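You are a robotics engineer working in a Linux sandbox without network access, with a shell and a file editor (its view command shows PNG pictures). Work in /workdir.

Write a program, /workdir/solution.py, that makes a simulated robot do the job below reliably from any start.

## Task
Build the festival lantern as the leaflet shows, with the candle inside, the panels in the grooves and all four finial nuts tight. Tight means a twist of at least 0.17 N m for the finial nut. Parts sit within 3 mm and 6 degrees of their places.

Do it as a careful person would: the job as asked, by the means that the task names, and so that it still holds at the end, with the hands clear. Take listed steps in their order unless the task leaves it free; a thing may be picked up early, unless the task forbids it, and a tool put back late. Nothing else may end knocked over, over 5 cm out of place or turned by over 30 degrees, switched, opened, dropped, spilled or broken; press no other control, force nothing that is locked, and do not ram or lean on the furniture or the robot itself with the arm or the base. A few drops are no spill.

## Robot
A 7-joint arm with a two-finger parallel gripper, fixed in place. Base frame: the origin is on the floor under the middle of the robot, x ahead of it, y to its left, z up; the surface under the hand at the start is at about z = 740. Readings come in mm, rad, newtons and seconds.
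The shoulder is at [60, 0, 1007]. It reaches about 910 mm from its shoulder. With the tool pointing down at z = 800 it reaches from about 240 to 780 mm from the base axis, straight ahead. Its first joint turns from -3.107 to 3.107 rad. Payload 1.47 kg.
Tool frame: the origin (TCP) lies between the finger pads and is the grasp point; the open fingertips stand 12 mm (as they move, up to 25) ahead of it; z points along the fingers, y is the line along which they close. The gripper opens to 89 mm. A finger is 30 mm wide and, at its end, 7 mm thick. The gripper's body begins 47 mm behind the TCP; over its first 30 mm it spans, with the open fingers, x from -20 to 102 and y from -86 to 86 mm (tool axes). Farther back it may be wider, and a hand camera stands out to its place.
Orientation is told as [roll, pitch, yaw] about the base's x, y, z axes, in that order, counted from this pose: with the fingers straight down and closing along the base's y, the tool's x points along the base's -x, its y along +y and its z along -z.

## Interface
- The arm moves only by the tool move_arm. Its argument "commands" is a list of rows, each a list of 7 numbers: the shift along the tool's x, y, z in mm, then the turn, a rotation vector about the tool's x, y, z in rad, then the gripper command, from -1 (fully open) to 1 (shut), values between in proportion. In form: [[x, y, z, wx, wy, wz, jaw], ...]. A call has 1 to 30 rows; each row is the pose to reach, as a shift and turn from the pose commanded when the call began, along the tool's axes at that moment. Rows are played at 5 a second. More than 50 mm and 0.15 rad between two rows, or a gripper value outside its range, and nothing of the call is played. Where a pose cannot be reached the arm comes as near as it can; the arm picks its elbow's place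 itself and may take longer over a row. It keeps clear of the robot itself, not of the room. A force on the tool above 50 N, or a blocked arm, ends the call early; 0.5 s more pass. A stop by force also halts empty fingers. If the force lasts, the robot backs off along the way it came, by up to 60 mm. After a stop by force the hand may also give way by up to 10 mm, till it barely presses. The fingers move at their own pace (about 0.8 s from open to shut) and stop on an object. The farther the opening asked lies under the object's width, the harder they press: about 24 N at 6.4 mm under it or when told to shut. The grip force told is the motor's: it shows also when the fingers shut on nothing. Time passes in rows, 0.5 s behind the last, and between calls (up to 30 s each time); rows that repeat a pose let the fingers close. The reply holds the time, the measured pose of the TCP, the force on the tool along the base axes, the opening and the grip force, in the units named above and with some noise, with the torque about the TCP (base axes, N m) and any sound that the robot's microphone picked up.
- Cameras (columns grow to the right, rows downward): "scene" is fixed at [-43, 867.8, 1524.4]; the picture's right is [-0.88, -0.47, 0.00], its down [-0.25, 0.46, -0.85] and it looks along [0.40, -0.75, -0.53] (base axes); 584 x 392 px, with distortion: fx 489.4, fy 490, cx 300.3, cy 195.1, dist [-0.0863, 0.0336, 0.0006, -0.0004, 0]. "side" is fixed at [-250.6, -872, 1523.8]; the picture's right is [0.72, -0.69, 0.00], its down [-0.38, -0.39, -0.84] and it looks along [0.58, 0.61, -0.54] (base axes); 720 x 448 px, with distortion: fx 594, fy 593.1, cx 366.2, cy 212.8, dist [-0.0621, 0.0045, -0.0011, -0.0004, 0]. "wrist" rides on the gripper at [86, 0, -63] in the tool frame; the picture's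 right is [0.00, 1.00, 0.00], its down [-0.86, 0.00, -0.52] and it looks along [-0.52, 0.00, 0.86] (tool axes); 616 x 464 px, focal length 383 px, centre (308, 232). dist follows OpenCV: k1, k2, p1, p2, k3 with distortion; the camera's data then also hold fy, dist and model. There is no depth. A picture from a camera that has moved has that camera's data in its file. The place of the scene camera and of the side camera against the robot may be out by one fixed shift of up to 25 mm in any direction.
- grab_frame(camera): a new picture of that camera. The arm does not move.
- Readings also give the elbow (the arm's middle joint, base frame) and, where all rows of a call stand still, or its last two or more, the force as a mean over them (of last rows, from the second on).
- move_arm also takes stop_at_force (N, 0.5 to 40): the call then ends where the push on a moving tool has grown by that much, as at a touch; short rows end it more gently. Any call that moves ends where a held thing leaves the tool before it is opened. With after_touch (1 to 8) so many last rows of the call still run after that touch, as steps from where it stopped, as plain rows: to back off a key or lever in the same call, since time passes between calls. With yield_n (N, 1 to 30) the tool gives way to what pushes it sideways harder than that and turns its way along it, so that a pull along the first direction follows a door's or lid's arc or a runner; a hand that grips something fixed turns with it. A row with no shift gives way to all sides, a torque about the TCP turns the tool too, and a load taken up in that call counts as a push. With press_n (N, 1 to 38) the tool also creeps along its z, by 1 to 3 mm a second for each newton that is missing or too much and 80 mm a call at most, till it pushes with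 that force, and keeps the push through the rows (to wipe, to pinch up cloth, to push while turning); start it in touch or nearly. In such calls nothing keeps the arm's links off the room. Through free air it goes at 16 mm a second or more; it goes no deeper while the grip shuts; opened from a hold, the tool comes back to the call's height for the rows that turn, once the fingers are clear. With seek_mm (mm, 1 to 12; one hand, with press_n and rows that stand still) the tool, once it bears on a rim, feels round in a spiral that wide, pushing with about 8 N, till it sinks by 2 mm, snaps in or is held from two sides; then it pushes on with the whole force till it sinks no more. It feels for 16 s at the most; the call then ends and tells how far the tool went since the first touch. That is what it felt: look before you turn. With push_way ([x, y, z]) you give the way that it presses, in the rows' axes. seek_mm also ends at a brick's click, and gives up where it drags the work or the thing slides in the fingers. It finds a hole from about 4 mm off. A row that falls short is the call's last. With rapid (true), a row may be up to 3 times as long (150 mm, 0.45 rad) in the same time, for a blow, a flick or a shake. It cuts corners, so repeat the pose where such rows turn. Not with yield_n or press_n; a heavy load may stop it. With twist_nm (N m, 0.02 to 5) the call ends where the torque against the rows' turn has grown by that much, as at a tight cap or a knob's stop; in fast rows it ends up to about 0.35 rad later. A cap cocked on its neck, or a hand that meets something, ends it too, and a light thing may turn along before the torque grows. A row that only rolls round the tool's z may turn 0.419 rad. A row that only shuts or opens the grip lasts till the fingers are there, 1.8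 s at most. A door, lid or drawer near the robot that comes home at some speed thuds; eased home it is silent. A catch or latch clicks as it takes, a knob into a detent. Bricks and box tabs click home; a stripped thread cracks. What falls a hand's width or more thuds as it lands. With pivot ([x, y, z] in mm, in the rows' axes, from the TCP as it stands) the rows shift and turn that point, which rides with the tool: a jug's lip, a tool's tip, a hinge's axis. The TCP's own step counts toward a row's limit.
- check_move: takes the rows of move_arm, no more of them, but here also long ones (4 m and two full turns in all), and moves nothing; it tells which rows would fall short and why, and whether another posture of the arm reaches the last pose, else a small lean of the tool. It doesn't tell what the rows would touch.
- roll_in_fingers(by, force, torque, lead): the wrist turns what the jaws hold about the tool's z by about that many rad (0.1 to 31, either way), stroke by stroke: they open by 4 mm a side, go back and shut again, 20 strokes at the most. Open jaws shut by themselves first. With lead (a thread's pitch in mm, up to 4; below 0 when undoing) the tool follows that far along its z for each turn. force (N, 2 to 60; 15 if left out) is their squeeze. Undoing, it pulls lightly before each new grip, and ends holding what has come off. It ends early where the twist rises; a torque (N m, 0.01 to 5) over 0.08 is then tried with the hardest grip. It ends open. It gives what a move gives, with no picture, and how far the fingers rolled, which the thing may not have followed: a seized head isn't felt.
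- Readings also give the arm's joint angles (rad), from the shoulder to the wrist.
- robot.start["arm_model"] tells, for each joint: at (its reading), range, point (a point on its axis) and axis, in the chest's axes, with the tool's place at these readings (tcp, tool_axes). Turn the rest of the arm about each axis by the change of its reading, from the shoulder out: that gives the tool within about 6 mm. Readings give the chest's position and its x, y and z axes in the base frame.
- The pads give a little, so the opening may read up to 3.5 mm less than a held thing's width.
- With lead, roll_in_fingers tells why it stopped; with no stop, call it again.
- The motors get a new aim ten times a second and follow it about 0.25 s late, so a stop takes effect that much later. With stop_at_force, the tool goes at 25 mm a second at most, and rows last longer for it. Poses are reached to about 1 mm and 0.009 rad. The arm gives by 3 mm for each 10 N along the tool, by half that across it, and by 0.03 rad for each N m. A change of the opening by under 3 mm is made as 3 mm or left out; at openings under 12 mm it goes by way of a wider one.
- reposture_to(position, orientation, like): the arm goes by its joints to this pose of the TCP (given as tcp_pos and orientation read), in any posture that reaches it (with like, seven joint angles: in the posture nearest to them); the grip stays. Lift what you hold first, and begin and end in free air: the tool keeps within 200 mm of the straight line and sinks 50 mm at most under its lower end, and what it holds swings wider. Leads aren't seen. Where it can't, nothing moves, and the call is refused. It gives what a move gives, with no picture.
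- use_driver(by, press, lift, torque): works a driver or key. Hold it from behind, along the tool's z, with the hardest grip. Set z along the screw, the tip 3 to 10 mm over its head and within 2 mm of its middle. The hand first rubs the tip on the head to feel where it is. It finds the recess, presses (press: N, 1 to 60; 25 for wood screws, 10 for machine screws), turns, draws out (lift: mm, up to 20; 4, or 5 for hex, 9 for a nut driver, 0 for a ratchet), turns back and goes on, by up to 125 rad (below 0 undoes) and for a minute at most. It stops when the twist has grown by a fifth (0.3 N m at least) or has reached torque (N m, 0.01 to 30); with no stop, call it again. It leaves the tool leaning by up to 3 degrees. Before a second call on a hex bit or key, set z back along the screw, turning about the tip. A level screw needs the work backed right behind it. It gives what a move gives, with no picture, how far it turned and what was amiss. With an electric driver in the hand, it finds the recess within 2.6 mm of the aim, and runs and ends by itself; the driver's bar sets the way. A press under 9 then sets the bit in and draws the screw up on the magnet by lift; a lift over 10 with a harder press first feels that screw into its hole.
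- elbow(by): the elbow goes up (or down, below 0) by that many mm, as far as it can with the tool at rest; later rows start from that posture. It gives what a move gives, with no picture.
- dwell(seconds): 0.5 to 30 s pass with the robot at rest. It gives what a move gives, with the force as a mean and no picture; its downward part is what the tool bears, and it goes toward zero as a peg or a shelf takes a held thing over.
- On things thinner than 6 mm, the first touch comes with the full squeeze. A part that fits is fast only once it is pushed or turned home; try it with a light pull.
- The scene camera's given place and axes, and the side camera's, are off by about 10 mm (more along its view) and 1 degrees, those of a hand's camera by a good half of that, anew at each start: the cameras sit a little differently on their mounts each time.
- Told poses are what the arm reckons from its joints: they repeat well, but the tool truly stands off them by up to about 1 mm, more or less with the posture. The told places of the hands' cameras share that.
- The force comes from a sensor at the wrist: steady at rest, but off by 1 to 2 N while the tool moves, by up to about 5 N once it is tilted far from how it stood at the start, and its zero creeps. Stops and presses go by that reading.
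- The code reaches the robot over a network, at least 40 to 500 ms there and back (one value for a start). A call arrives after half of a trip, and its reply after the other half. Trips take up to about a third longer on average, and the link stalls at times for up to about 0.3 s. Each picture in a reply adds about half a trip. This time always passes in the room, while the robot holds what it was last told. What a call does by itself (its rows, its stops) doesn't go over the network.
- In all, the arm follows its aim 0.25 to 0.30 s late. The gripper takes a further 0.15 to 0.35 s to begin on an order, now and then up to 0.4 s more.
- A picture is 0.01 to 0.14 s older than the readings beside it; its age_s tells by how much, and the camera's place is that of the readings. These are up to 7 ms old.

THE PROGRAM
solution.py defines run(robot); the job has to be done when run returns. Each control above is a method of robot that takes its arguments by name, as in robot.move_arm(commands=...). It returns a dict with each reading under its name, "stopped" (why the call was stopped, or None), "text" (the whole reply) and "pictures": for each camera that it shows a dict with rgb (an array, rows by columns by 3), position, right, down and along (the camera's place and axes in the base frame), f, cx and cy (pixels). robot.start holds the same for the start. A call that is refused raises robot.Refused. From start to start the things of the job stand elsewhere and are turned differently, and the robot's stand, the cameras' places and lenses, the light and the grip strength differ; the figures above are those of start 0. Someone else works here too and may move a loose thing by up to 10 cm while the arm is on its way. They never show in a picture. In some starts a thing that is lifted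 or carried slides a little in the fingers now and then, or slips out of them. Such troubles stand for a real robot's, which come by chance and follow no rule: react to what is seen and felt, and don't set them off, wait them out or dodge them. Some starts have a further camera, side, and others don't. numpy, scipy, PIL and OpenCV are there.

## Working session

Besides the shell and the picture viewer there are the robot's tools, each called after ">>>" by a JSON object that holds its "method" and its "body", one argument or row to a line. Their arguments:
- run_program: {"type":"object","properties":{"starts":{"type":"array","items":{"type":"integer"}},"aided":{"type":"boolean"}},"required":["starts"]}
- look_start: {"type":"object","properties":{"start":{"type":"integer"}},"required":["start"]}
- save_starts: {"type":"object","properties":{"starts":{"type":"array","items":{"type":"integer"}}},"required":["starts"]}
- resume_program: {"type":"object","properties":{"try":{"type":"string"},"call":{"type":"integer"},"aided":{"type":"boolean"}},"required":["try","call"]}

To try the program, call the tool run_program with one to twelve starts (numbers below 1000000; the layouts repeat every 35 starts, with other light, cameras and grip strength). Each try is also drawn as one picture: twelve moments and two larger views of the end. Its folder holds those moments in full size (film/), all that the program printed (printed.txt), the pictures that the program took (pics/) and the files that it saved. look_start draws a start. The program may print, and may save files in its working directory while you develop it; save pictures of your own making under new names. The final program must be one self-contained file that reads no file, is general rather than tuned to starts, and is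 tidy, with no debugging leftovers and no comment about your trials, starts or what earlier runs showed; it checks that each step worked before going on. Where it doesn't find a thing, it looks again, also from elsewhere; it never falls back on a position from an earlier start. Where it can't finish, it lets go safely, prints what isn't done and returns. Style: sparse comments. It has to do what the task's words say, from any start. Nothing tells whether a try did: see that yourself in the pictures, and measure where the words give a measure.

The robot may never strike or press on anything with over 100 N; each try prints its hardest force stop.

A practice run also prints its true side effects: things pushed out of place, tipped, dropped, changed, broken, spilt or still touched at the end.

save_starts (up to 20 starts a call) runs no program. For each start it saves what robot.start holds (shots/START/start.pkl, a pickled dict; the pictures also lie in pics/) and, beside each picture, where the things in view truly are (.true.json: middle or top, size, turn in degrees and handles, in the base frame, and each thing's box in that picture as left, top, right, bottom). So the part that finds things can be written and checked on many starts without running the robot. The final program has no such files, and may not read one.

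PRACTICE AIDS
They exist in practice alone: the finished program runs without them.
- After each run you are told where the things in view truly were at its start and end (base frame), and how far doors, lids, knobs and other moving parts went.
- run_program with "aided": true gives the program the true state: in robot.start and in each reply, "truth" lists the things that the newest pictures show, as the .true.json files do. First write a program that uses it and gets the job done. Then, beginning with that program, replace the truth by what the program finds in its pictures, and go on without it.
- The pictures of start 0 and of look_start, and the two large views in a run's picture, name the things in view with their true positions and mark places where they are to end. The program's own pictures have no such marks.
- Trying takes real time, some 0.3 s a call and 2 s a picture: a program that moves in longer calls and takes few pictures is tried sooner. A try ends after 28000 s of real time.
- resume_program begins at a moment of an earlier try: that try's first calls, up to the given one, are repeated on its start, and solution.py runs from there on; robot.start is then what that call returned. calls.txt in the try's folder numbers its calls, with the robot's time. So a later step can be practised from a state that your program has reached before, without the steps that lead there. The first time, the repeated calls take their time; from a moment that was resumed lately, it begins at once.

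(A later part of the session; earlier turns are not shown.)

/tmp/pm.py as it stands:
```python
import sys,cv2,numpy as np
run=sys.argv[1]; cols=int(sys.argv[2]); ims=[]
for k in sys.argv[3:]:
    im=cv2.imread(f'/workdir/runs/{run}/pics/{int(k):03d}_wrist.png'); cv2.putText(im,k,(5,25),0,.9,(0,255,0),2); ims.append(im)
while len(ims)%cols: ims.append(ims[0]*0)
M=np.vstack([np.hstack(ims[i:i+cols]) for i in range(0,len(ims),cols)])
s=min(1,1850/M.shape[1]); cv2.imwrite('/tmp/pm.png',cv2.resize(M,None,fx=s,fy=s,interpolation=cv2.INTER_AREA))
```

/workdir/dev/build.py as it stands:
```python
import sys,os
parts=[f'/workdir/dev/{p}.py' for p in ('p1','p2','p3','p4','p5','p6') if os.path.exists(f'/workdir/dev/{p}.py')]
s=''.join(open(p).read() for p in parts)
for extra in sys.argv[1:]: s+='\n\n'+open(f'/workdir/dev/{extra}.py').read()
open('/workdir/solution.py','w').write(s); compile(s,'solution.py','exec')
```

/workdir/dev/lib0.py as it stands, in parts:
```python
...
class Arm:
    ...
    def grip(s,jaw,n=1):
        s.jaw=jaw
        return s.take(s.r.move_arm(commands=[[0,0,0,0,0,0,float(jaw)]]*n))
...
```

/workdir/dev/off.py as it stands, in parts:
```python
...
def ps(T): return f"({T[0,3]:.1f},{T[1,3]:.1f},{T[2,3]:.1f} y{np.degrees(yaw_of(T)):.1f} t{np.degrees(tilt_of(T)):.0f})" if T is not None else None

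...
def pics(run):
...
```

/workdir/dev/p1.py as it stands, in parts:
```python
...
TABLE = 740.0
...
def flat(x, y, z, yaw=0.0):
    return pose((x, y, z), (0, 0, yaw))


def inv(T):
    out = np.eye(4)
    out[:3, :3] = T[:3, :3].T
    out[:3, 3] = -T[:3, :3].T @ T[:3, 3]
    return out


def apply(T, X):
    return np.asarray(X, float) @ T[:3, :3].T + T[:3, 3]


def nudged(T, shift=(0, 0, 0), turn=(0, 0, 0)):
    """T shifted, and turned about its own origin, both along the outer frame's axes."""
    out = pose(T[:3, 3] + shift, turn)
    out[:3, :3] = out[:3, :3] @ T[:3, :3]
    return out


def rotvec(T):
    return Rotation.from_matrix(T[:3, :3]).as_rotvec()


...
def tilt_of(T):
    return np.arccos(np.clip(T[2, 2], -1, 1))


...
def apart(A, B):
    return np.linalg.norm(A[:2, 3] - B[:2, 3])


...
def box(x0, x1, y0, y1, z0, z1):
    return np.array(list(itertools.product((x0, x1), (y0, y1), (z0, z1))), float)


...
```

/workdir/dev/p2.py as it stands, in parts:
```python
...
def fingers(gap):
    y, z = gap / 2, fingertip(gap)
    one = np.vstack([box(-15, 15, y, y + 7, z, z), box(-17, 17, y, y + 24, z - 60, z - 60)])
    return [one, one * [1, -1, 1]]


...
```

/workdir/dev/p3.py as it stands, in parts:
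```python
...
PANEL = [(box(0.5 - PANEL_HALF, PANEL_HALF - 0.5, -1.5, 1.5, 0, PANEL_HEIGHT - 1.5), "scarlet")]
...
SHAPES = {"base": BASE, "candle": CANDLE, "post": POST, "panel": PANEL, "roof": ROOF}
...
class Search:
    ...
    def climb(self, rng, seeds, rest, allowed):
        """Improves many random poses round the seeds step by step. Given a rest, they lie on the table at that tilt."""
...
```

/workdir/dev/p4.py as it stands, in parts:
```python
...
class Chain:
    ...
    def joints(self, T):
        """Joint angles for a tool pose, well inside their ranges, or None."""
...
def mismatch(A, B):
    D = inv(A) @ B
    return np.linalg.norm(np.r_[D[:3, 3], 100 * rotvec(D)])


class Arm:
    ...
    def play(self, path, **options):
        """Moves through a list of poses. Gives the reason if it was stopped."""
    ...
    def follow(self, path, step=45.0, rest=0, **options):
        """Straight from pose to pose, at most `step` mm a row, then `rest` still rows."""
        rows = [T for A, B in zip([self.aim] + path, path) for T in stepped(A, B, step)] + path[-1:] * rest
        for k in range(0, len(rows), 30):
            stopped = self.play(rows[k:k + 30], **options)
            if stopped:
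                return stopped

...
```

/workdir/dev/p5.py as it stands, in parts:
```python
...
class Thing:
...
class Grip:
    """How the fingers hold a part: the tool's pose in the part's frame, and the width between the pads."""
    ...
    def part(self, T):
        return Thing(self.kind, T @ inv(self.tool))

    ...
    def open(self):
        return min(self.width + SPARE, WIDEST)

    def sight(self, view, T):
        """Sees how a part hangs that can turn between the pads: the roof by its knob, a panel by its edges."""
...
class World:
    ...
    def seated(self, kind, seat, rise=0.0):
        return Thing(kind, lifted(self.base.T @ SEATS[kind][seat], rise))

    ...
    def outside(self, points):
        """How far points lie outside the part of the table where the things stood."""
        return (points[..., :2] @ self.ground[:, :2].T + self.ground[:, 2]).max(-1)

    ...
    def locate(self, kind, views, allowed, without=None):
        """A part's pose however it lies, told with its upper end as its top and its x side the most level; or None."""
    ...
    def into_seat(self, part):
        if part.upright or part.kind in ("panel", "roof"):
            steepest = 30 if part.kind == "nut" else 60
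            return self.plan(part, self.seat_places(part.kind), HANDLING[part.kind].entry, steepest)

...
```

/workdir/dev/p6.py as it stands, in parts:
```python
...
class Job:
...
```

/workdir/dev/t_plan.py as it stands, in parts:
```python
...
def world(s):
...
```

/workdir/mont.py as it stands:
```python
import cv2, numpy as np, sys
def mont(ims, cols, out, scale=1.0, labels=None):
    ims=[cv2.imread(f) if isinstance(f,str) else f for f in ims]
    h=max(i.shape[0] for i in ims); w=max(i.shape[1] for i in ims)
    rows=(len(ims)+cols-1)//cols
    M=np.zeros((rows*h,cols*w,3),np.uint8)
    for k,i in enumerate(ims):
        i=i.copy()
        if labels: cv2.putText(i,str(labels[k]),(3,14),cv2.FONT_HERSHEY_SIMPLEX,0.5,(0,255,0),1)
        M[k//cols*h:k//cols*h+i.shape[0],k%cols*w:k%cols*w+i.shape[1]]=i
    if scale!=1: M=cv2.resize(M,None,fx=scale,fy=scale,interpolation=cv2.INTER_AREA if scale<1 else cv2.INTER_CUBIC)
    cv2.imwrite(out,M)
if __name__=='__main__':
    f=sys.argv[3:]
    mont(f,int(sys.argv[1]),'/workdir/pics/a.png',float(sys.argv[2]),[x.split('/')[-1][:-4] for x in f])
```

View /tmp/pm.png

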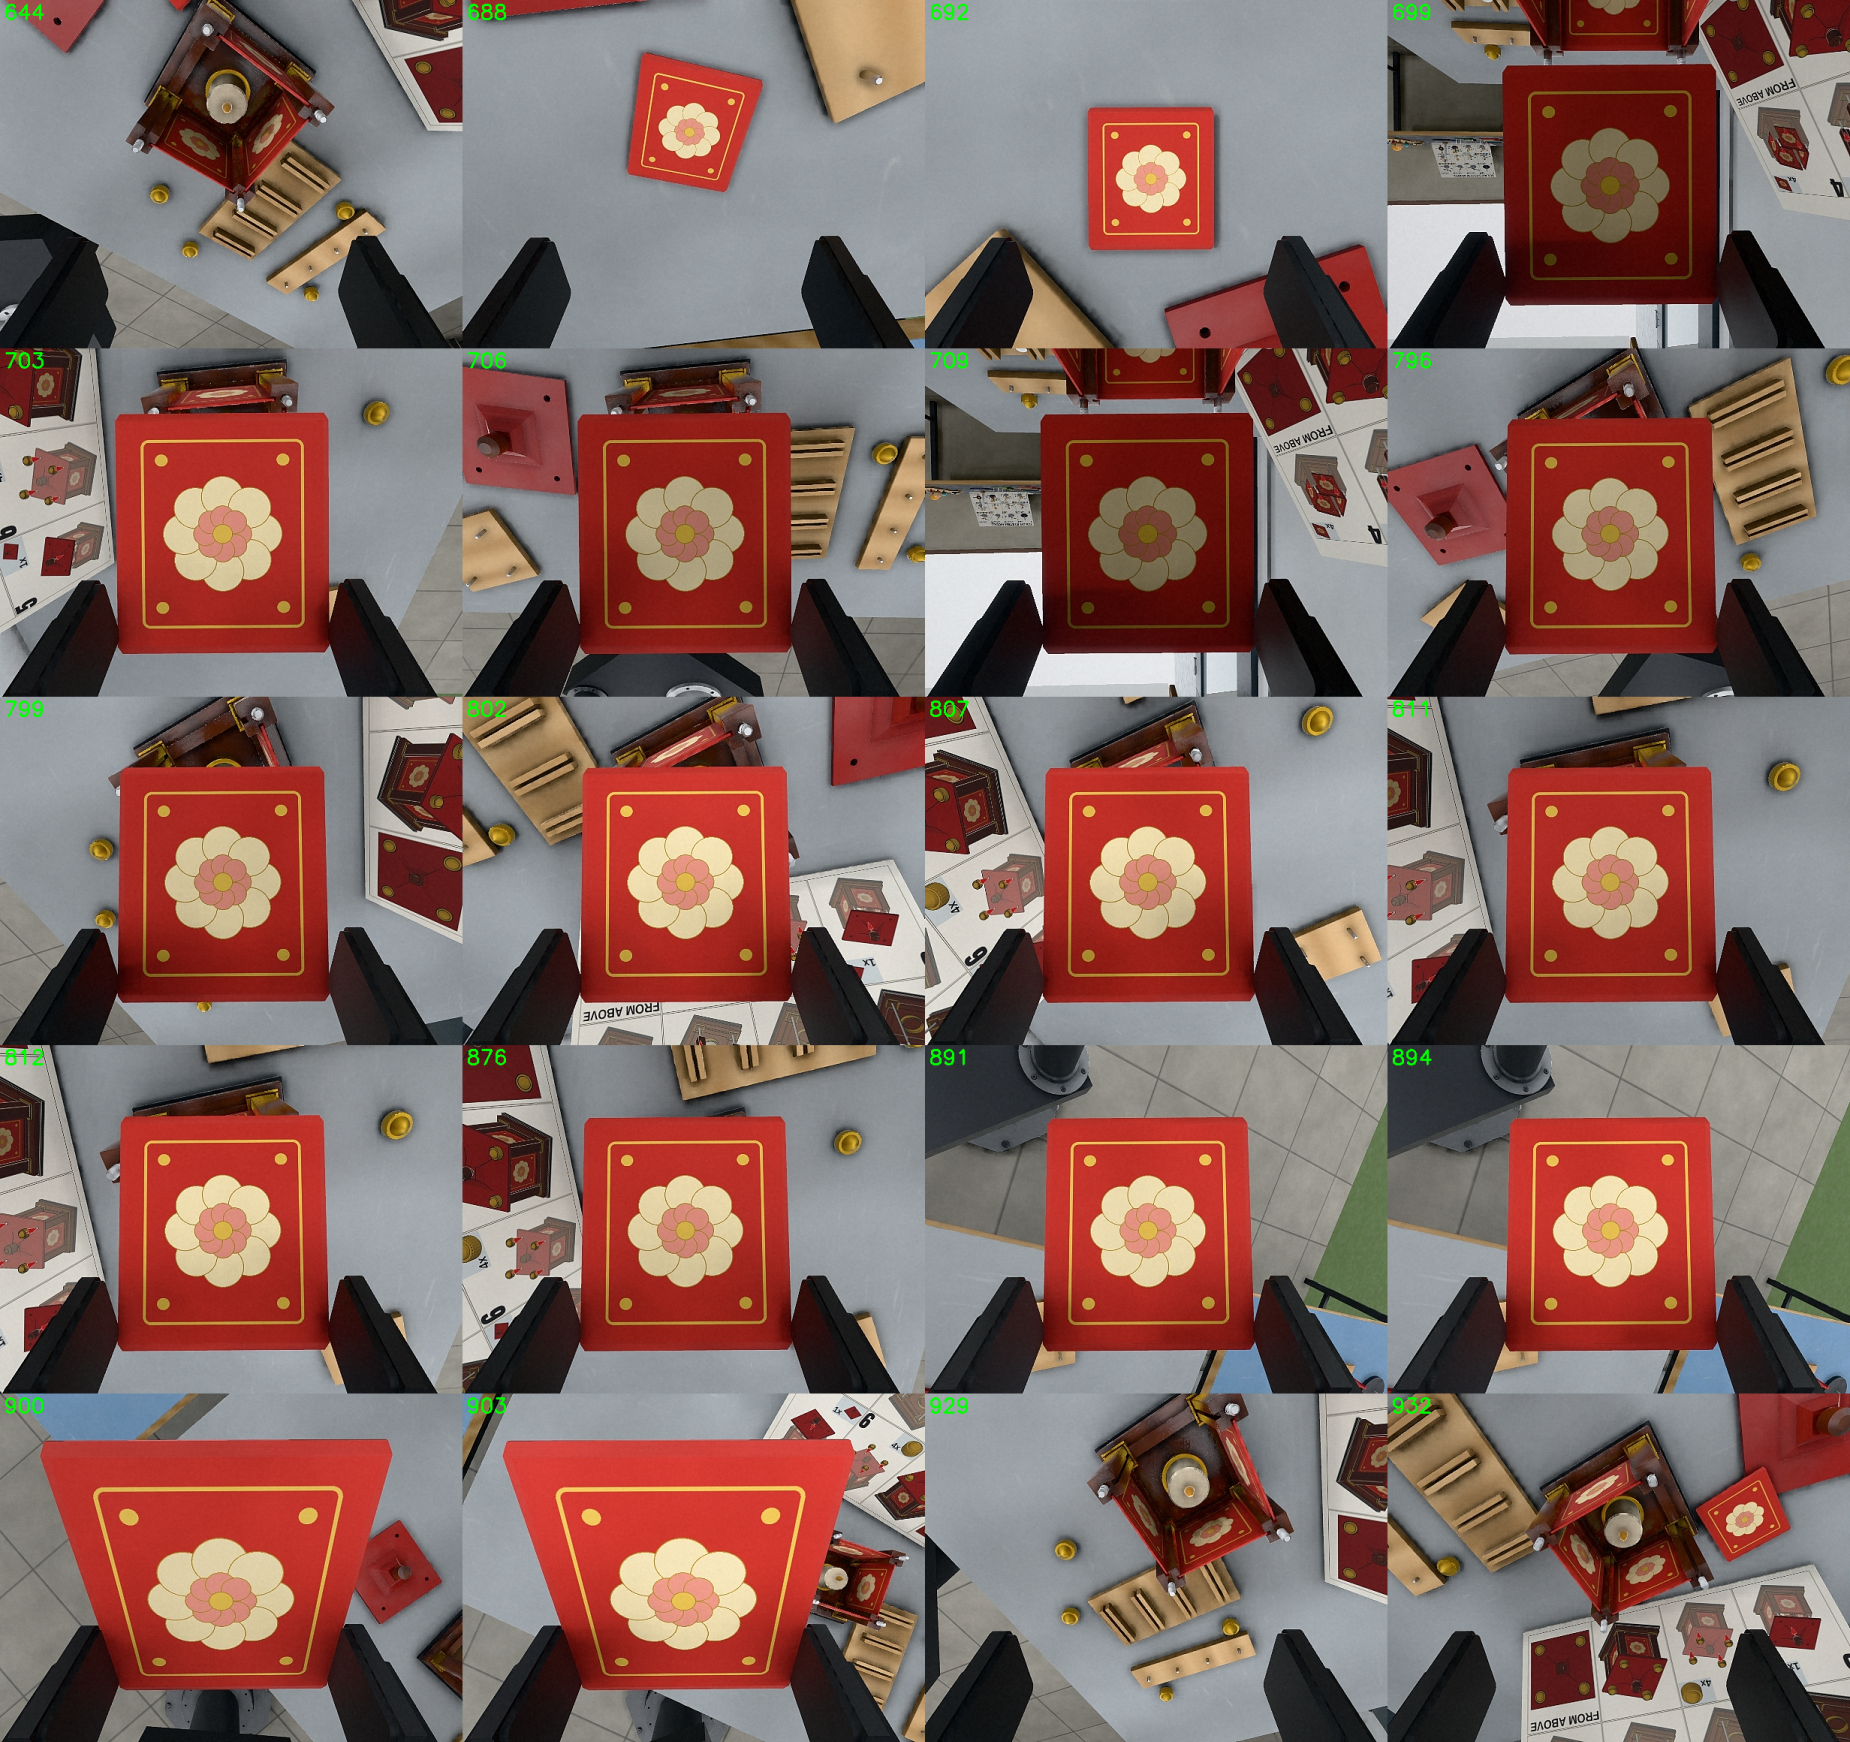

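```bash
cd /workdir
cat > dev/x12.py <<'EOF'
def run(robot):
    J=Job(robot); A=J.arm
    A.follow(J.world.climb(A.aim,TABLE+400))
    rd=A.read
    def read(r):
        A.reply=r; return rd(r)
    A.read=read
    for step in (45,35,12):
        for d in (200,-200):
            T=nudged(A.aim,(0,d,0),(0,0,d/400)); s=A.follow([T],step=step); print('free',step,s,round(mismatch(A.T,T),1))
    for k in range(7):
        T=A.aim@flat(0,0,0,.6); s=A.follow([T]); print(k,s,round(mismatch(A.T,T),1),A.q.round(2))
        if mismatch(A.T,T)>10:
            print(A.reply['text'][:700]); P=A.T
            s=A.follow([A.aim]); print('still',s,round(mismatch(A.T,P),1)); break
EOF
python3 dev/build.py x12
cat > /tmp/a3.py <<'EOF'
exec(open('/workdir/dev/off.py').read())
V,W=pics('043_start1000')
for k in V:
    if 690<k<905:
        q=W.chain.joints(V[k].tool); print(k,ps(V[k].tool),None if q is None else q.round(1))
EOF
python3 /tmp/a3.py
```

```text
692 (181.8,628.0,838.5 y111.1 t150) [ 1.3  0.5  0.   1.9  0.8  0.4 -1.2]
699 (412.5,469.8,988.8 y141.7 t120) [ 1.3  0.7  0.   1.3 -0.9  1.7 -1. ]
703 (463.4,428.3,1030.9 y-43.3 t180) [0.8 0.4 0.  1.3 0.  1.4 1.6]
706 (463.3,428.1,1030.7 y46.8 t180) [ 0.8  0.4  0.   1.3 -0.   1.4  0. ]
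709 (412.4,470.1,988.1 y140.9 t120) [ 1.3  0.7  0.   1.3 -0.9  1.7 -1. ]
773 (-46.5,546.2,1179.5 y101.4 t149) [ 1.8 -0.1  0.   1.8 -0.   0.9 -0. ]
776 (195.7,540.5,1179.5 y76.1 t149) [ 1.3 -0.1  0.   1.8  0.   0.9 -0. ]
779 (412.7,432.2,1179.2 y51.3 t149) [ 0.9 -0.1  0.   1.8  0.   0.9 -0. ]
782 (563.4,243.3,1178.7 y26.2 t149) [ 0.4 -0.1  0.   1.8  0.   0.9 -0. ]
786 (620.8,8.3,1178.3 y1.2 t149) [ 0.  -0.1  0.   1.8 -0.   0.9 -0. ]
789 (573.0,-229.6,1177.0 y-23.9 t149) [-0.4 -0.1  0.   1.8  0.   0.9 -0. ]
792 (428.9,-425.0,1176.2 y-48.9 t149) [-0.9 -0.1  0.   1.8 -0.   0.9  0. ]
796 (470.0,419.0,1000.3 y23.4 t180) [0.8 0.4 0.  1.4 0.  1.3 0.4]
799 (470.6,418.9,1000.5 y114.7 t179) [ 0.8  0.4  0.   1.4  0.   1.3 -1.2]
802 (471.3,419.4,1000.2 y-153.6 t179) [ 0.8  0.4  0.   1.4  0.   1.3 -2.8]
807 (470.1,419.7,1000.6 y-61.5 t179) [0.8 0.4 0.  1.4 0.  1.3 1.9]
811 (467.7,417.2,964.1 y-49.6 t178) [ 0.8  0.4  0.   1.5 -0.   1.2  1.7]
812 (467.7,417.2,964.1 y-49.6 t178) [ 0.8  0.4  0.   1.5 -0.   1.2  1.7]
876 (482.9,404.4,1002.5 y-52.8 t174) [ 0.8  0.4  0.   1.5 -0.1  1.3  1.7]
879 (288.8,310.2,1016.6 y-74.3 t168) [ 0.9 -0.1  0.   2.   0.   1.5  2.2]
882 (78.8,300.4,1068.3 y-95.6 t158) None
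885 (-27.9,332.0,1109.1 y-106.7 t152) [ 1.5 -0.4  0.   2.   0.4  1.6 -2.9]
888 (-27.8,332.0,1109.2 y-106.7 t152) [ 1.5 -0.4  0.   2.   0.4  1.6 -2.9]
891 (-27.8,332.0,1109.2 y-106.7 t152) [ 1.5 -0.4  0.   2.   0.4  1.6 -2.9]
894 (-27.8,332.0,1109.2 y-106.7 t152) [ 1.5 -0.4  0.   2.   0.4  1.6 -2.9]
900 (16.0,518.3,1178.7 y94.8 t149) [ 1.7 -0.2  0.   1.9 -0.   0.9  0. ]
903 (238.9,489.6,1178.6 y70.2 t149) [ 1.2 -0.2  0.   1.9  0.   1.  -0. ]
```

>>> {"method": "run_program", "body": {
  "starts": [0],
  "aided": true
}}

```text
start 0: the program ran to its end; ended at 26 s after 11 calls; force stops 0; side effects: none; picture: runs/045_start0/film.png
truly, at the start (base frame, mm): lantern base middle [532.0, -158.0, 810.0], turned -65.0 degrees; electric candle middle [382.0, -17.0, 774.0], turned -77.0 degrees; lantern roof middle [608.0, 44.0, 767.0], turned 6.0 degrees; grooved post middle [402.0, 249.0, 802.0], turned -53.0 degrees; grooved post middle [444.0, 193.0, 802.0], turned 37.0 degrees; grooved post middle [346.0, 207.0, 802.0], turned 127.0 degrees; grooved post middle [388.0, 151.0, 802.0], turned -143.0 degrees; lantern panel middle [416.0, -360.0, 799.0], turned -92.0 degrees; lantern panel middle [466.0, -362.0, 799.0], turned -92.0 degrees; lantern panel middle [516.0, -363.0, 799.0], turned -92.0 degrees; lantern panel middle [566.0, -365.0, 799.0], turned -92.0 degrees; finial nut middle [381.0, -240.0, 752.0], turned -67.0 degrees; finial nut middle [302.0, -323.0, 752.0], turned 16.0 degrees; finial nut middle [323.0, -380.0, 752.0], turned 130.0 degrees; finial nut middle [334.0, -259.0, 752.0], turned 106.0 degrees; panel holder middle [492.0, -363.0, 753.0], turned -92.0 degrees
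truly, at the end (base frame, mm): lantern base middle [532.0, -158.0, 810.0], turned -65.0 degrees; electric candle middle [382.0, -17.0, 774.0], turned -77.0 degrees; lantern roof middle [608.0, 44.0, 767.0], turned 6.0 degrees; grooved post middle [402.0, 249.0, 802.0], turned -53.0 degrees; grooved post middle [444.0, 193.0, 802.0], turned 37.0 degrees; grooved post middle [346.0, 207.0, 802.0], turned 127.0 degrees; grooved post middle [388.0, 151.0, 802.0], turned -143.0 degrees; lantern panel middle [416.0, -360.0, 799.0], turned -92.0 degrees; lantern panel middle [466.0, -362.0, 799.0], turned -92.0 degrees; lantern panel middle [516.0, -363.0, 799.0], turned -92.0 degrees; lantern panel middle [566.0, -365.0, 799.0], turned -92.0 degrees; finial nut middle [381.0, -240.0, 752.0], turned -67.0 degrees; finial nut middle [302.0, -323.0, 752.0], turned 16.0 degrees; finial nut middle [323.0, -380.0, 752.0], turned 130.0 degrees; finial nut middle [334.0, -259.0, 752.0], turned 106.0 degrees; panel holder middle [492.0, -363.0, 753.0], turned -92.0 degrees
free 45 None 0.7
free 45 None 0.4
free 35 None 0.8
free 35 None 0.5
free 12 None 0.5
free 12 None 1.1
0 None 0.5 [-1.41 -0.29  0.74  1.75  0.19  1.61  3.05]
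1 None 0.7 [-2.39 -1.01  0.94  1.67  0.86  2.03  3.06]
2 None 26.1 [-3.03 -1.51  0.43  1.59  1.4   2.7   3.06]
time_s: 24.7
tcp_pos: [416.0, -201.2, 1140.3]
orientation: [0.0, 0.002, -1.539]
wrist_force: [0.2, 0.1, -0.1]
wrist_torque: [0.0, 0.02, 0.0]
finger_gap: 88.8
finger_force: 0.0
joint angles: [-3.026, -1.513, 0.433, 1.588, 1.398, 2.705, 3.06]
elbow: [350.1, 11.0, 1071.0]
out of reach, approached as far as the arm can: row 4 (row 4: joint 1, 7 at its end (1 is at the shoulder); short by 0.0 mm and 0.14 rad)
joints allow a turn about the tool's z of: [0.0, -6.283]
chest position: [0.2, -0.1, 1007.0]
chest axes: [[1.0, -0.0001, 0.0], [0.0001, 1.0, 0.0], [0.0, 0.0, 1.0]]
still None 0.5
```

```bash
cd /workdir && cat > /tmp/a4.py <<'EOF'
exec(open('/workdir/dev/off.py').read())
V,W=pics('043_start1000')
W.fitted.update(candle=[0],post=[0,1,2,3]); seat=min(range(4),key=lambda k:apart(W.seated('panel',k).T,V[423].tool)); W.fitted['panel']=[k for k in range(4) if k!=seat]
W.loose=[t for t in W.loose if t.kind not in('panel','post','candle')]
S=W.seated('panel',seat).T
for loc,ks in (((679,682,685,688),(699,703,706,709,773,796)),((1011,1014,1017,1020),(1031,1041))):
  T=W.locate('panel',[V[k] for k in loc],lambda P:W.outside(P)<150); part=Thing('panel',T); print('lying',ps(T))
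  plan=W.into_seat(part); print('take',ps(plan.take),'leave',ps(plan.leave))
  for k in ks:
    v=V[k]; out=f'{k} {ps(v.tool)}'
    for name,shape in (('now',PANEL),('83',[(box(-41.5,41.5,-1.5,1.5,0,94),'scarlet')]),('red',[(np.vstack([box(-41.5,41.5,-1.5,1.5,3,91),box(-40.7,40.7,-.7,.7,0,94)]),'red')])):
        SHAPES['panel']=shape; v.hand=[apply(v.tool,X) for X in fingers(83)]
        g=Grip('panel',plan.grip.tool.copy(),83); g.sight(v,v.tool)
        D=plan.grip.tool@inv(g.tool)
        out+=f' | {name} foot {D[:3,3].round(1)} top y {apply(D,(0,0,94))[1]:.1f} rot {np.degrees(rotvec(D)).round(1)}'
    print(out)
    if tilt_of(v.tool)<2.5: print('   nominal foot in seat frame',(inv(plan.grip.part(plan.leave).T)@plan.grip.part(v.tool).T)[:3,3])
EOF
python3 /tmp/a4.py; python3 /tmp/pm.py 043_start1000 3 699 709 773 1025 1031 1041
```

```text
lying (185.7,617.1,741.5 y-159.0 t90)
take (181.4,628.4,759.4 y111.0 t150) leave (412.5,470.1,848.9 y141.1 t120)
699 (412.5,469.8,988.8 y141.7 t120) | now foot [-0.3  0.1 -0. ] top y -0.0 rot [0.1 0.1 1. ] | 83 foot [-0. -0.  0.] top y -0.0 rot [0. 0. 0.] | red foot [-0.3  0.5 -0.6] top y -0.1 rot [ 0.4 -0.   1.6]
   nominal foot in seat frame [  0.69   0.18 139.88]
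703 (463.4,428.3,1030.9 y-43.3 t180) | now foot [-0.2 -0.3 -0. ] top y 0.0 rot [-0.2 -0.   1.3] | 83 foot [-0.2  1.1 -0.6] top y 1.0 rot [ 0.1 -0.1  1.2] | red foot [-0.   1.5 -0.7] top y 1.3 rot [ 0.1 -0.2  1.3]
706 (463.3,428.1,1030.7 y46.8 t180) | now foot [-0.2 -0.3  0.1] top y -0.2 rot [-0.1  0.   1.3] | 83 foot [-0.1  1.2 -0.5] top y 0.9 rot [ 0.2 -0.1  1.2] | red foot [ 0.1  1.5 -0.9] top y 1.5 rot [ 0.  -0.2  1.4]
709 (412.4,470.1,988.1 y140.9 t120) | now foot [-0.3  0.3 -0. ] top y -0.1 rot [0.3 0.1 1.1] | 83 foot [-0. -0.  0.] top y -0.0 rot [0. 0. 0.] | red foot [-0.6  1.7 -0.7] top y -0.4 rot [1.2 0.2 1.3]
   nominal foot in seat frame [ -0.04   0.2  139.29]
773 (-46.5,546.2,1179.5 y101.4 t149) | now foot [-0.1 -0.   0. ] top y -0.5 rot [ 0.3 -0.1  1.1] | 83 foot [-0.2  0.5 -0.1] top y 2.1 rot [-1.   0.   0.9] | red foot [ 0.3  1.  -0. ] top y 1.3 rot [-0.2 -0.4  1.6]
796 (470.0,419.0,1000.3 y23.4 t180) | now foot [-0.3  4.8  0.3] top y -0.3 rot [ 3.1 -0.   1.2] | 83 foot [-0.3  6.4 -0.3] top y 0.9 rot [3.4 0.  1. ] | red foot [ 0.2  6.5 -0.1] top y 0.7 rot [ 3.6 -0.4  1.5]
lying (652.4,538.5,741.5 y-69.5 t90)Traceback (most recent call last):
  File "/tmp/a4.py", line 8, in <module>
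    plan=W.into_seat(part); print('take',ps(plan.take),'leave',ps(plan.leave))
                                            ^^^^^^^^^
AttributeError: 'NoneType' object has no attribute 'take'
```

View /tmp/pm.png

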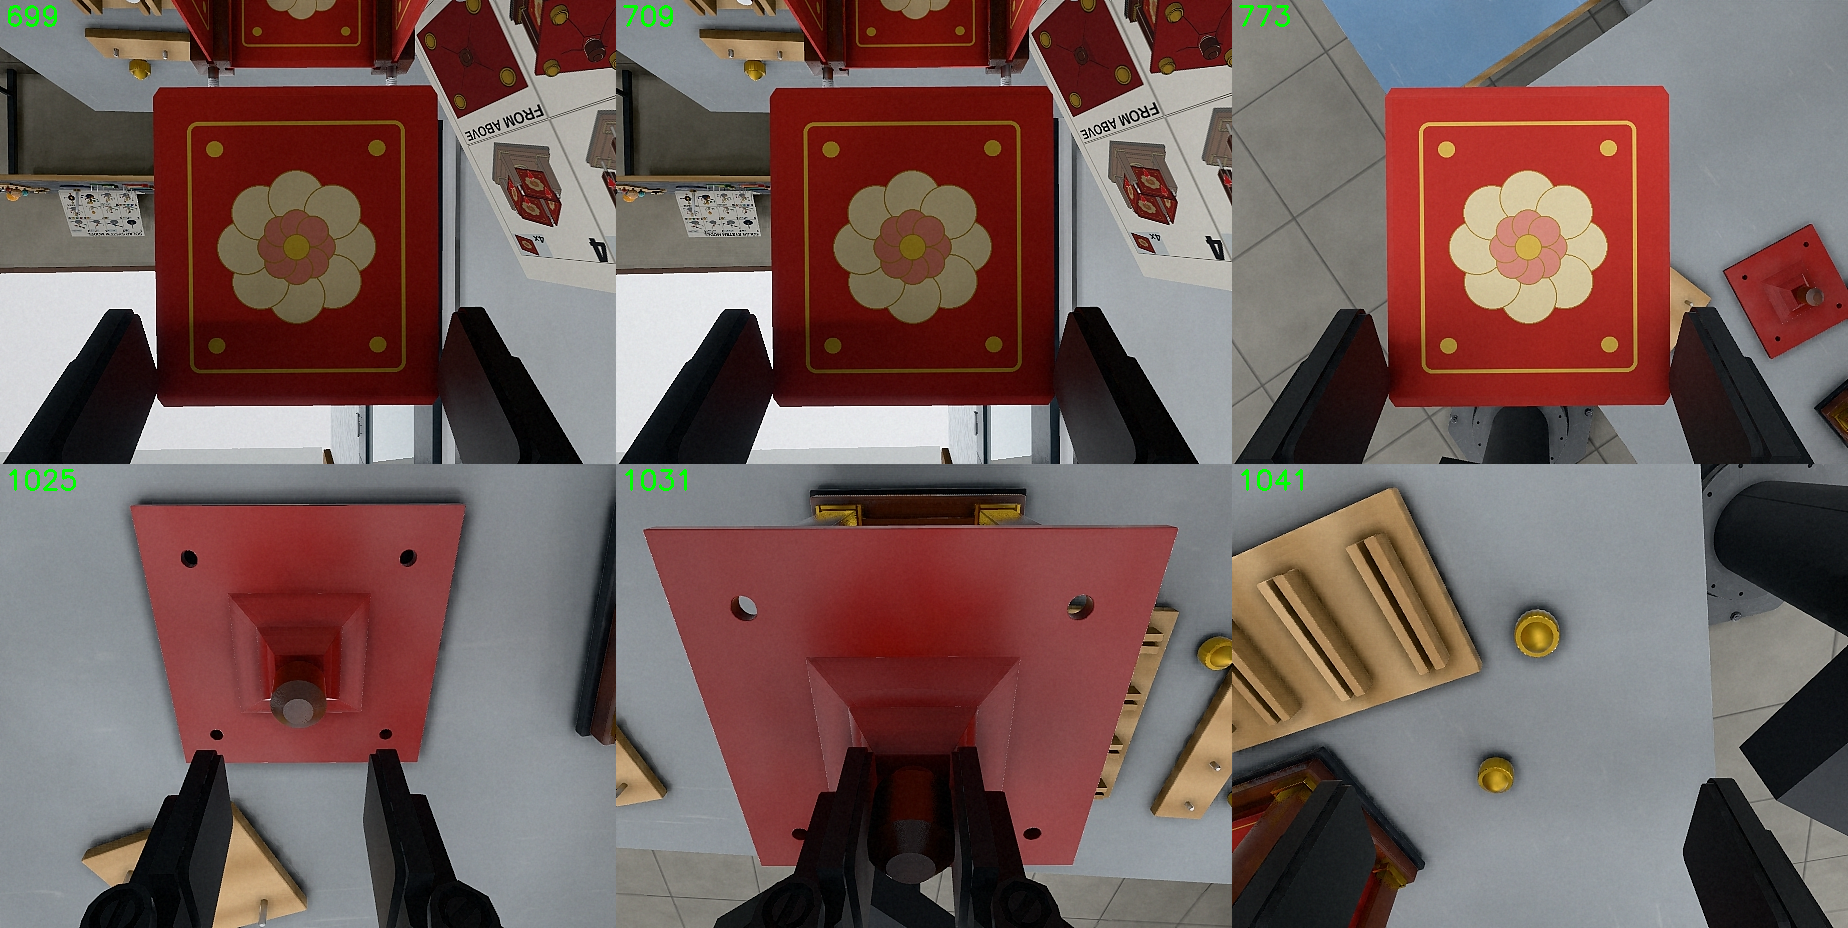

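```bash
cd /workdir && for f in runs/02[0-9]*/log.txt runs/03*/log.txt runs/04*/log.txt; do awk -v f=$f '/take panel/ && /early [1-9][0-9]/{p=1; print f, substr($0,1,150); next} p&&/seen|thought|lower|\] in |SETBACK/{print "    " substr($0,1,130)} /\] in |SETBACK/{p=0}' $f; done | head -80
```

```text
runs/020_start0/log.txt [207s c106] take panel (387.0,-220.0,761.7 y-118.4 t160) leave (508.2,-108.1,850.5 y-64.9 t120) early 55 gap 82.8 grip 23.6
runs/020_start6/log.txt [188s c105] take panel (606.6,289.1,759.4 y120.5 t150) leave (406.6,275.3,848.9 y-31.5 t120) early 56 gap 82.8 grip 27.7
runs/021_start9/log.txt [472s c249] take panel (720.6,369.2,843.2 y36.2 t160) leave (537.3,431.1,858.2 y17.8 t160) early 45 gap 82.8 grip 27.0
    [484s c255]   lower False high 44.4 [537.1 431.4 902.6] [ 0.2 -0.9  0.2] gap 82.8
    [484s c255] in 44.4 bias [0. 0. 0.]
runs/022_start9/log.txt [476s c249] take panel (720.5,368.5,843.2 y35.7 t160) leave (537.2,430.7,858.2 y17.8 t160) early 45 gap 82.8 grip 27.4
    [488s c255]   lower True high 95.5 [537.6 430.5 953.7] [-0.2 -1.1  1.1] gap 82.8
    [491s c258]   lower True high 95.6 [538.3 431.  953.8] [-0.1 -1.3  1.1] gap 82.8
    [495s c261]   lower True high 95.4 [538.  432.2 953.6] [ 0.2 -1.1  0.8] gap 82.8
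    [498s c264]   lower True high 95.4 [536.5 432.2 953.6] [ 0.  -0.7  0.7] gap 82.8
    [504s c267]   lower False high 46.8 [536.8 430.6 905. ] [2.2 0.  2.8] gap 82.8
    [504s c267] in 46.8 bias [-0.7  0.   0. ]
runs/023_start3/log.txt [936s c512] take panel (531.4,-290.9,842.1 y4.9 t180) leave (466.0,-105.1,857.1 y-9.9 t180) early 42 gap 82.8 grip 28.4
    [948s c517]   lower True high 95.5 [ 466.5 -105.2  952.6] [ 0.7 -0.3  0.3] gap 82.8
    [952s c520]   lower True high 95.6 [ 468.  -105.3  952.7] [ 0.2 -0.4 -0.1] gap 82.8
    [956s c523]   lower True high 95.5 [ 466.8 -104.2  952.6] [ 0.4 -0.4  0.1] gap 82.8
    [960s c526]   lower True high 95.2 [ 465.9 -104.7  952.3] [ 0.2 -0.5  0.5] gap 82.8
    [964s c529]   lower True high 95.4 [ 465.5 -105.5  952.5] [ 0.2 -0.4  0.3] gap 82.8
    [968s c532]   lower True high 95.3 [ 466.  -106.4  952.4] [ 0.4 -0.1  0.2] gap 82.8
    [972s c535]   lower True high 95.6 [ 467.4 -106.2  952.7] [ 0.3 -0.7 -0.2] gap 82.8
    [976s c538]   lower True high 95.4 [ 469.1 -105.2  952.5] [ 0.7 -0.5  0. ] gap 82.8
    [980s c541]   lower True high 95.3 [ 468.5 -103.7  952.4] [ 0.4 -0.4 -0.1] gap 82.8
    [984s c544]   lower True high 95.5 [ 467.8 -103.3  952.6] [ 0.5 -0.7  0.1] gap 82.8
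    [990s c547]   lower False high 42.6 [ 466.5 -103.8  899.7] [ 0.4 -3.7  0.8] gap 82.8
    [990s c547] in 42.6 bias [0.  1.3 0. ]
runs/025_start14/log.txt [618s c318] take panel (509.0,127.0,775.2 y-111.3 t150) leave (504.5,409.4,851.3 y59.2 t137) early 54 gap 82.8 grip 27.7
    [638s c324]   lower False high 54.7 [504.3 409.9 906. ] [ 0.2  0.7 -0.4] gap 82.8
    [638s c324] in 54.7 bias [0. 0. 0.]
runs/025_start14/log.txt [874s c449] take panel (739.1,305.4,842.4 y44.5 t170) leave (460.2,335.2,857.4 y59.2 t170) early 44 gap 82.8 grip 27.6
    [884s c453] !! SETBACK in advance the panel has left the fingers (611.4,204.7,890.6 y49.9 t170) gap 88.7
runs/025_start7/log.txt [2538s c1416] take panel (472.8,159.4,759.6 y-45.3 t120) leave (431.1,374.9,852.8 y55.7 t150) early 52 gap 82.9 grip 27.9
    [2547s c1420] !! SETBACK in advance the panel has left the fingers (374.0,190.3,855.6 y-9.2 t129) gap 88.9
runs/025_start7/log.txt [2977s c1652] take panel (356.8,151.9,759.6 y117.9 t120) leave (431.1,374.9,852.8 y55.7 t150) early 52 gap 82.9 grip 27.9
    [2993s c1658]   lower True high 97.8 [431.5 375.4 950.6] [-1.5  1.4  1. ] gap 82.9
    [2998s c1661]   lower False high 51.7 [432.6 375.9 904.5] [-1.7  1.5  0.1] gap 82.9
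    [2998s c1661] in 51.7 bias [1.  0.6 0. ]
runs/026_start16/log.txt [628s c322] take panel (352.7,169.0,759.4 y-34.6 t150) leave (257.9,362.7,848.9 y60.6 t120) early 56 gap 82.8 grip 27.6
    [662s c336]   lower True high 94.7 [257.4 363.2 943.6] [0.9 0.9 0.4] gap 82.8
    [666s c339]   lower True high 94.5 [259.  362.6 943.4] [1.2 0.7 0.5] gap 82.8
    [671s c342]   lower False high 55.7 [258.7 364.1 904.6] [ 0.7  0.9 -0.9] gap 82.8
    [671s c342] in 55.7 bias [0.3 0.6 0. ]
runs/026_start16/log.txt [930s c472] take panel (341.4,183.9,759.4 y-51.4 t150) leave (246.5,403.7,848.9 y150.6 t120) early 56 gap 82.8 grip 27.5
    [977s c487]   lower True high 94.5 [247.1 404.2 943.4] [0.7 0.4 0.8] gap 82.8
    [981s c490]   lower True high 95.0 [247.7 404.4 943.9] [0.8 0.4 1.1] gap 82.8
    [985s c493]   lower True high 94.4 [247.6 405.5 943.3] [0.7 0.3 0.9] gap 82.8
    [988s c496]   lower True high 94.3 [245.9 405.8 943.2] [0.6 0.5 0.8] gap 82.8
    [992s c499]   lower True high 94.9 [245.5 404.6 943.8] [0.9 0.7 0.6] gap 82.8
    [996s c502]   lower True high 94.7 [246.  403.6 943.6] [0.9 0.2 0.8] gap 82.8
    [999s c505]   lower True high 94.7 [247.3 403.4 943.6] [0.8 0.5 0.7] gap 82.8
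    [1003s c508]   lower True high 94.5 [248.7 404.4 943.4] [1.2 0.9 0.4] gap 82.8
    [1007s c511]   lower True high 94.4 [248.7 405.6 943.3] [1.  0.6 1.5] gap 82.8
    [1010s c514]   lower True high 94.4 [247.8 406.5 943.3] [0.7 0.5 0.1] gap 82.8
    [1014s c517]   lower True high 93.9 [246.5 406.7 942.8] [ 1.   0.2 -0.1] gap 82.8
    [1019s c520]   lower False high 56.4 [245.3 407.  905.3] [0.7 1.9 0.3] gap 82.8
    [1019s c520] in 56.4 bias [-0.3  1.7  0. ]
runs/026_start16/log.txt [1234s c627] take panel (-51.7,569.3,759.4 y69.6 t150) leave (330.1,356.5,848.9 y-29.4 t120) early 56 gap 82.8 grip 27.4
    [1244s c631] !! SETBACK in advance the panel has left the fingers (127.3,522.6,896.6 y33.8 t172) gap 88.7
runs/026_start16/log.txt [1330s c682] take panel (101.7,544.4,778.9 y30.2 t170) leave (320.1,362.2,852.1 y-29.4 t118) early 53 gap 82.8 grip 27.9
    [1363s c695]   lower False high 52.4 [319.1 363.6 904.5] [ 0.8 -1.  -0.3] gap 82.8
    [1363s c695] in 52.4 bias [-0.3  1.7  0. ]
runs/027_start9/log.txt [484s c250] take panel (720.1,368.2,843.2 y35.6 t160) leave (504.2,372.0,858.2 y107.7 t160) early 45 gap 82.8 grip 27.3
    [489s c254]   thought (504.3,370.6,905.8 y-162.4 t0)
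    [489s c254]   seen (503.7,373.3,910.8 y-162.5 t2) TRUE [504.0, 370.0, 953.0] y18.0 t2
    [496s c257]   lower True high 99.9 [504.2 372.1 953.1] [ 0.2 -1.4  1.6] gap 82.8
    [501s c260]   lower True high 99.8 [505.6 372.6 953. ] [ 0.3 -0.9  0.4] gap 82.8
    [507s c263]   lower False high 48.8 [504.6 373.2 902. ] [-0.1 -1.   0.1] gap 82.8
    [507s c263] in 48.8 bias [0.3 0.6 0. ]
runs/028_start46/log.txt [476s c248] take panel (700.8,333.2,842.4 y39.8 t170) leave (499.9,374.4,857.4 y102.1 t170) early 44 gap 82.7 grip 26.8
    [482s c252]   thought (499.4,373.6,905.8 y-167.8 t0)
    [482s c252]   seen (500.3,374.3,906.9 y-167.7 t1) TRUE [500.0, 373.0, 952.0] y12.0 t1
    [491s c255]   lower False high 46.3 [500.4 374.3 902.6] [-0.5  0.7  0.2] gap 82.7
    [491s c255] in 46.3 bias [0. 0. 0.]
runs/028_start48/log.txt [495s c223] take panel (721.2,326.1,842.4 y51.1 t170) leave (439.4,233.8,857.4 y93.1 t170) early 44 gap 82.8 grip 27.4
    [501s c227]   thought (439.1,232.9,905.9 y-177.1 t0)
    [501s c227]   seen (438.6,236.4,908.0 y-177.3 t2) TRUE [439.0, 233.0, 952.0] y3.0 t3
    [512s c230]   lower False high 45.4 [439.2 234.2 900.7] [-0.5  0.5  0. ] gap 82.8
    [512s c230] in 45.4 bias [0. 0. 0.]
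runs/029_start60/log.txt [460s c229] take panel (646.4,463.3,842.4 y43.5 t170) leave (411.9,398.6,857.4 y133.0 t170) early 44 gap 82.8 grip 27.4
    [466s c233]   thought (412.0,397.9,906.0 y-137.1 t0)
    [466s c233]   seen (413.4,398.2,906.3 y-136.7 t1) TRUE [413.0, 398.0, 953.0] y43.0 t0
```

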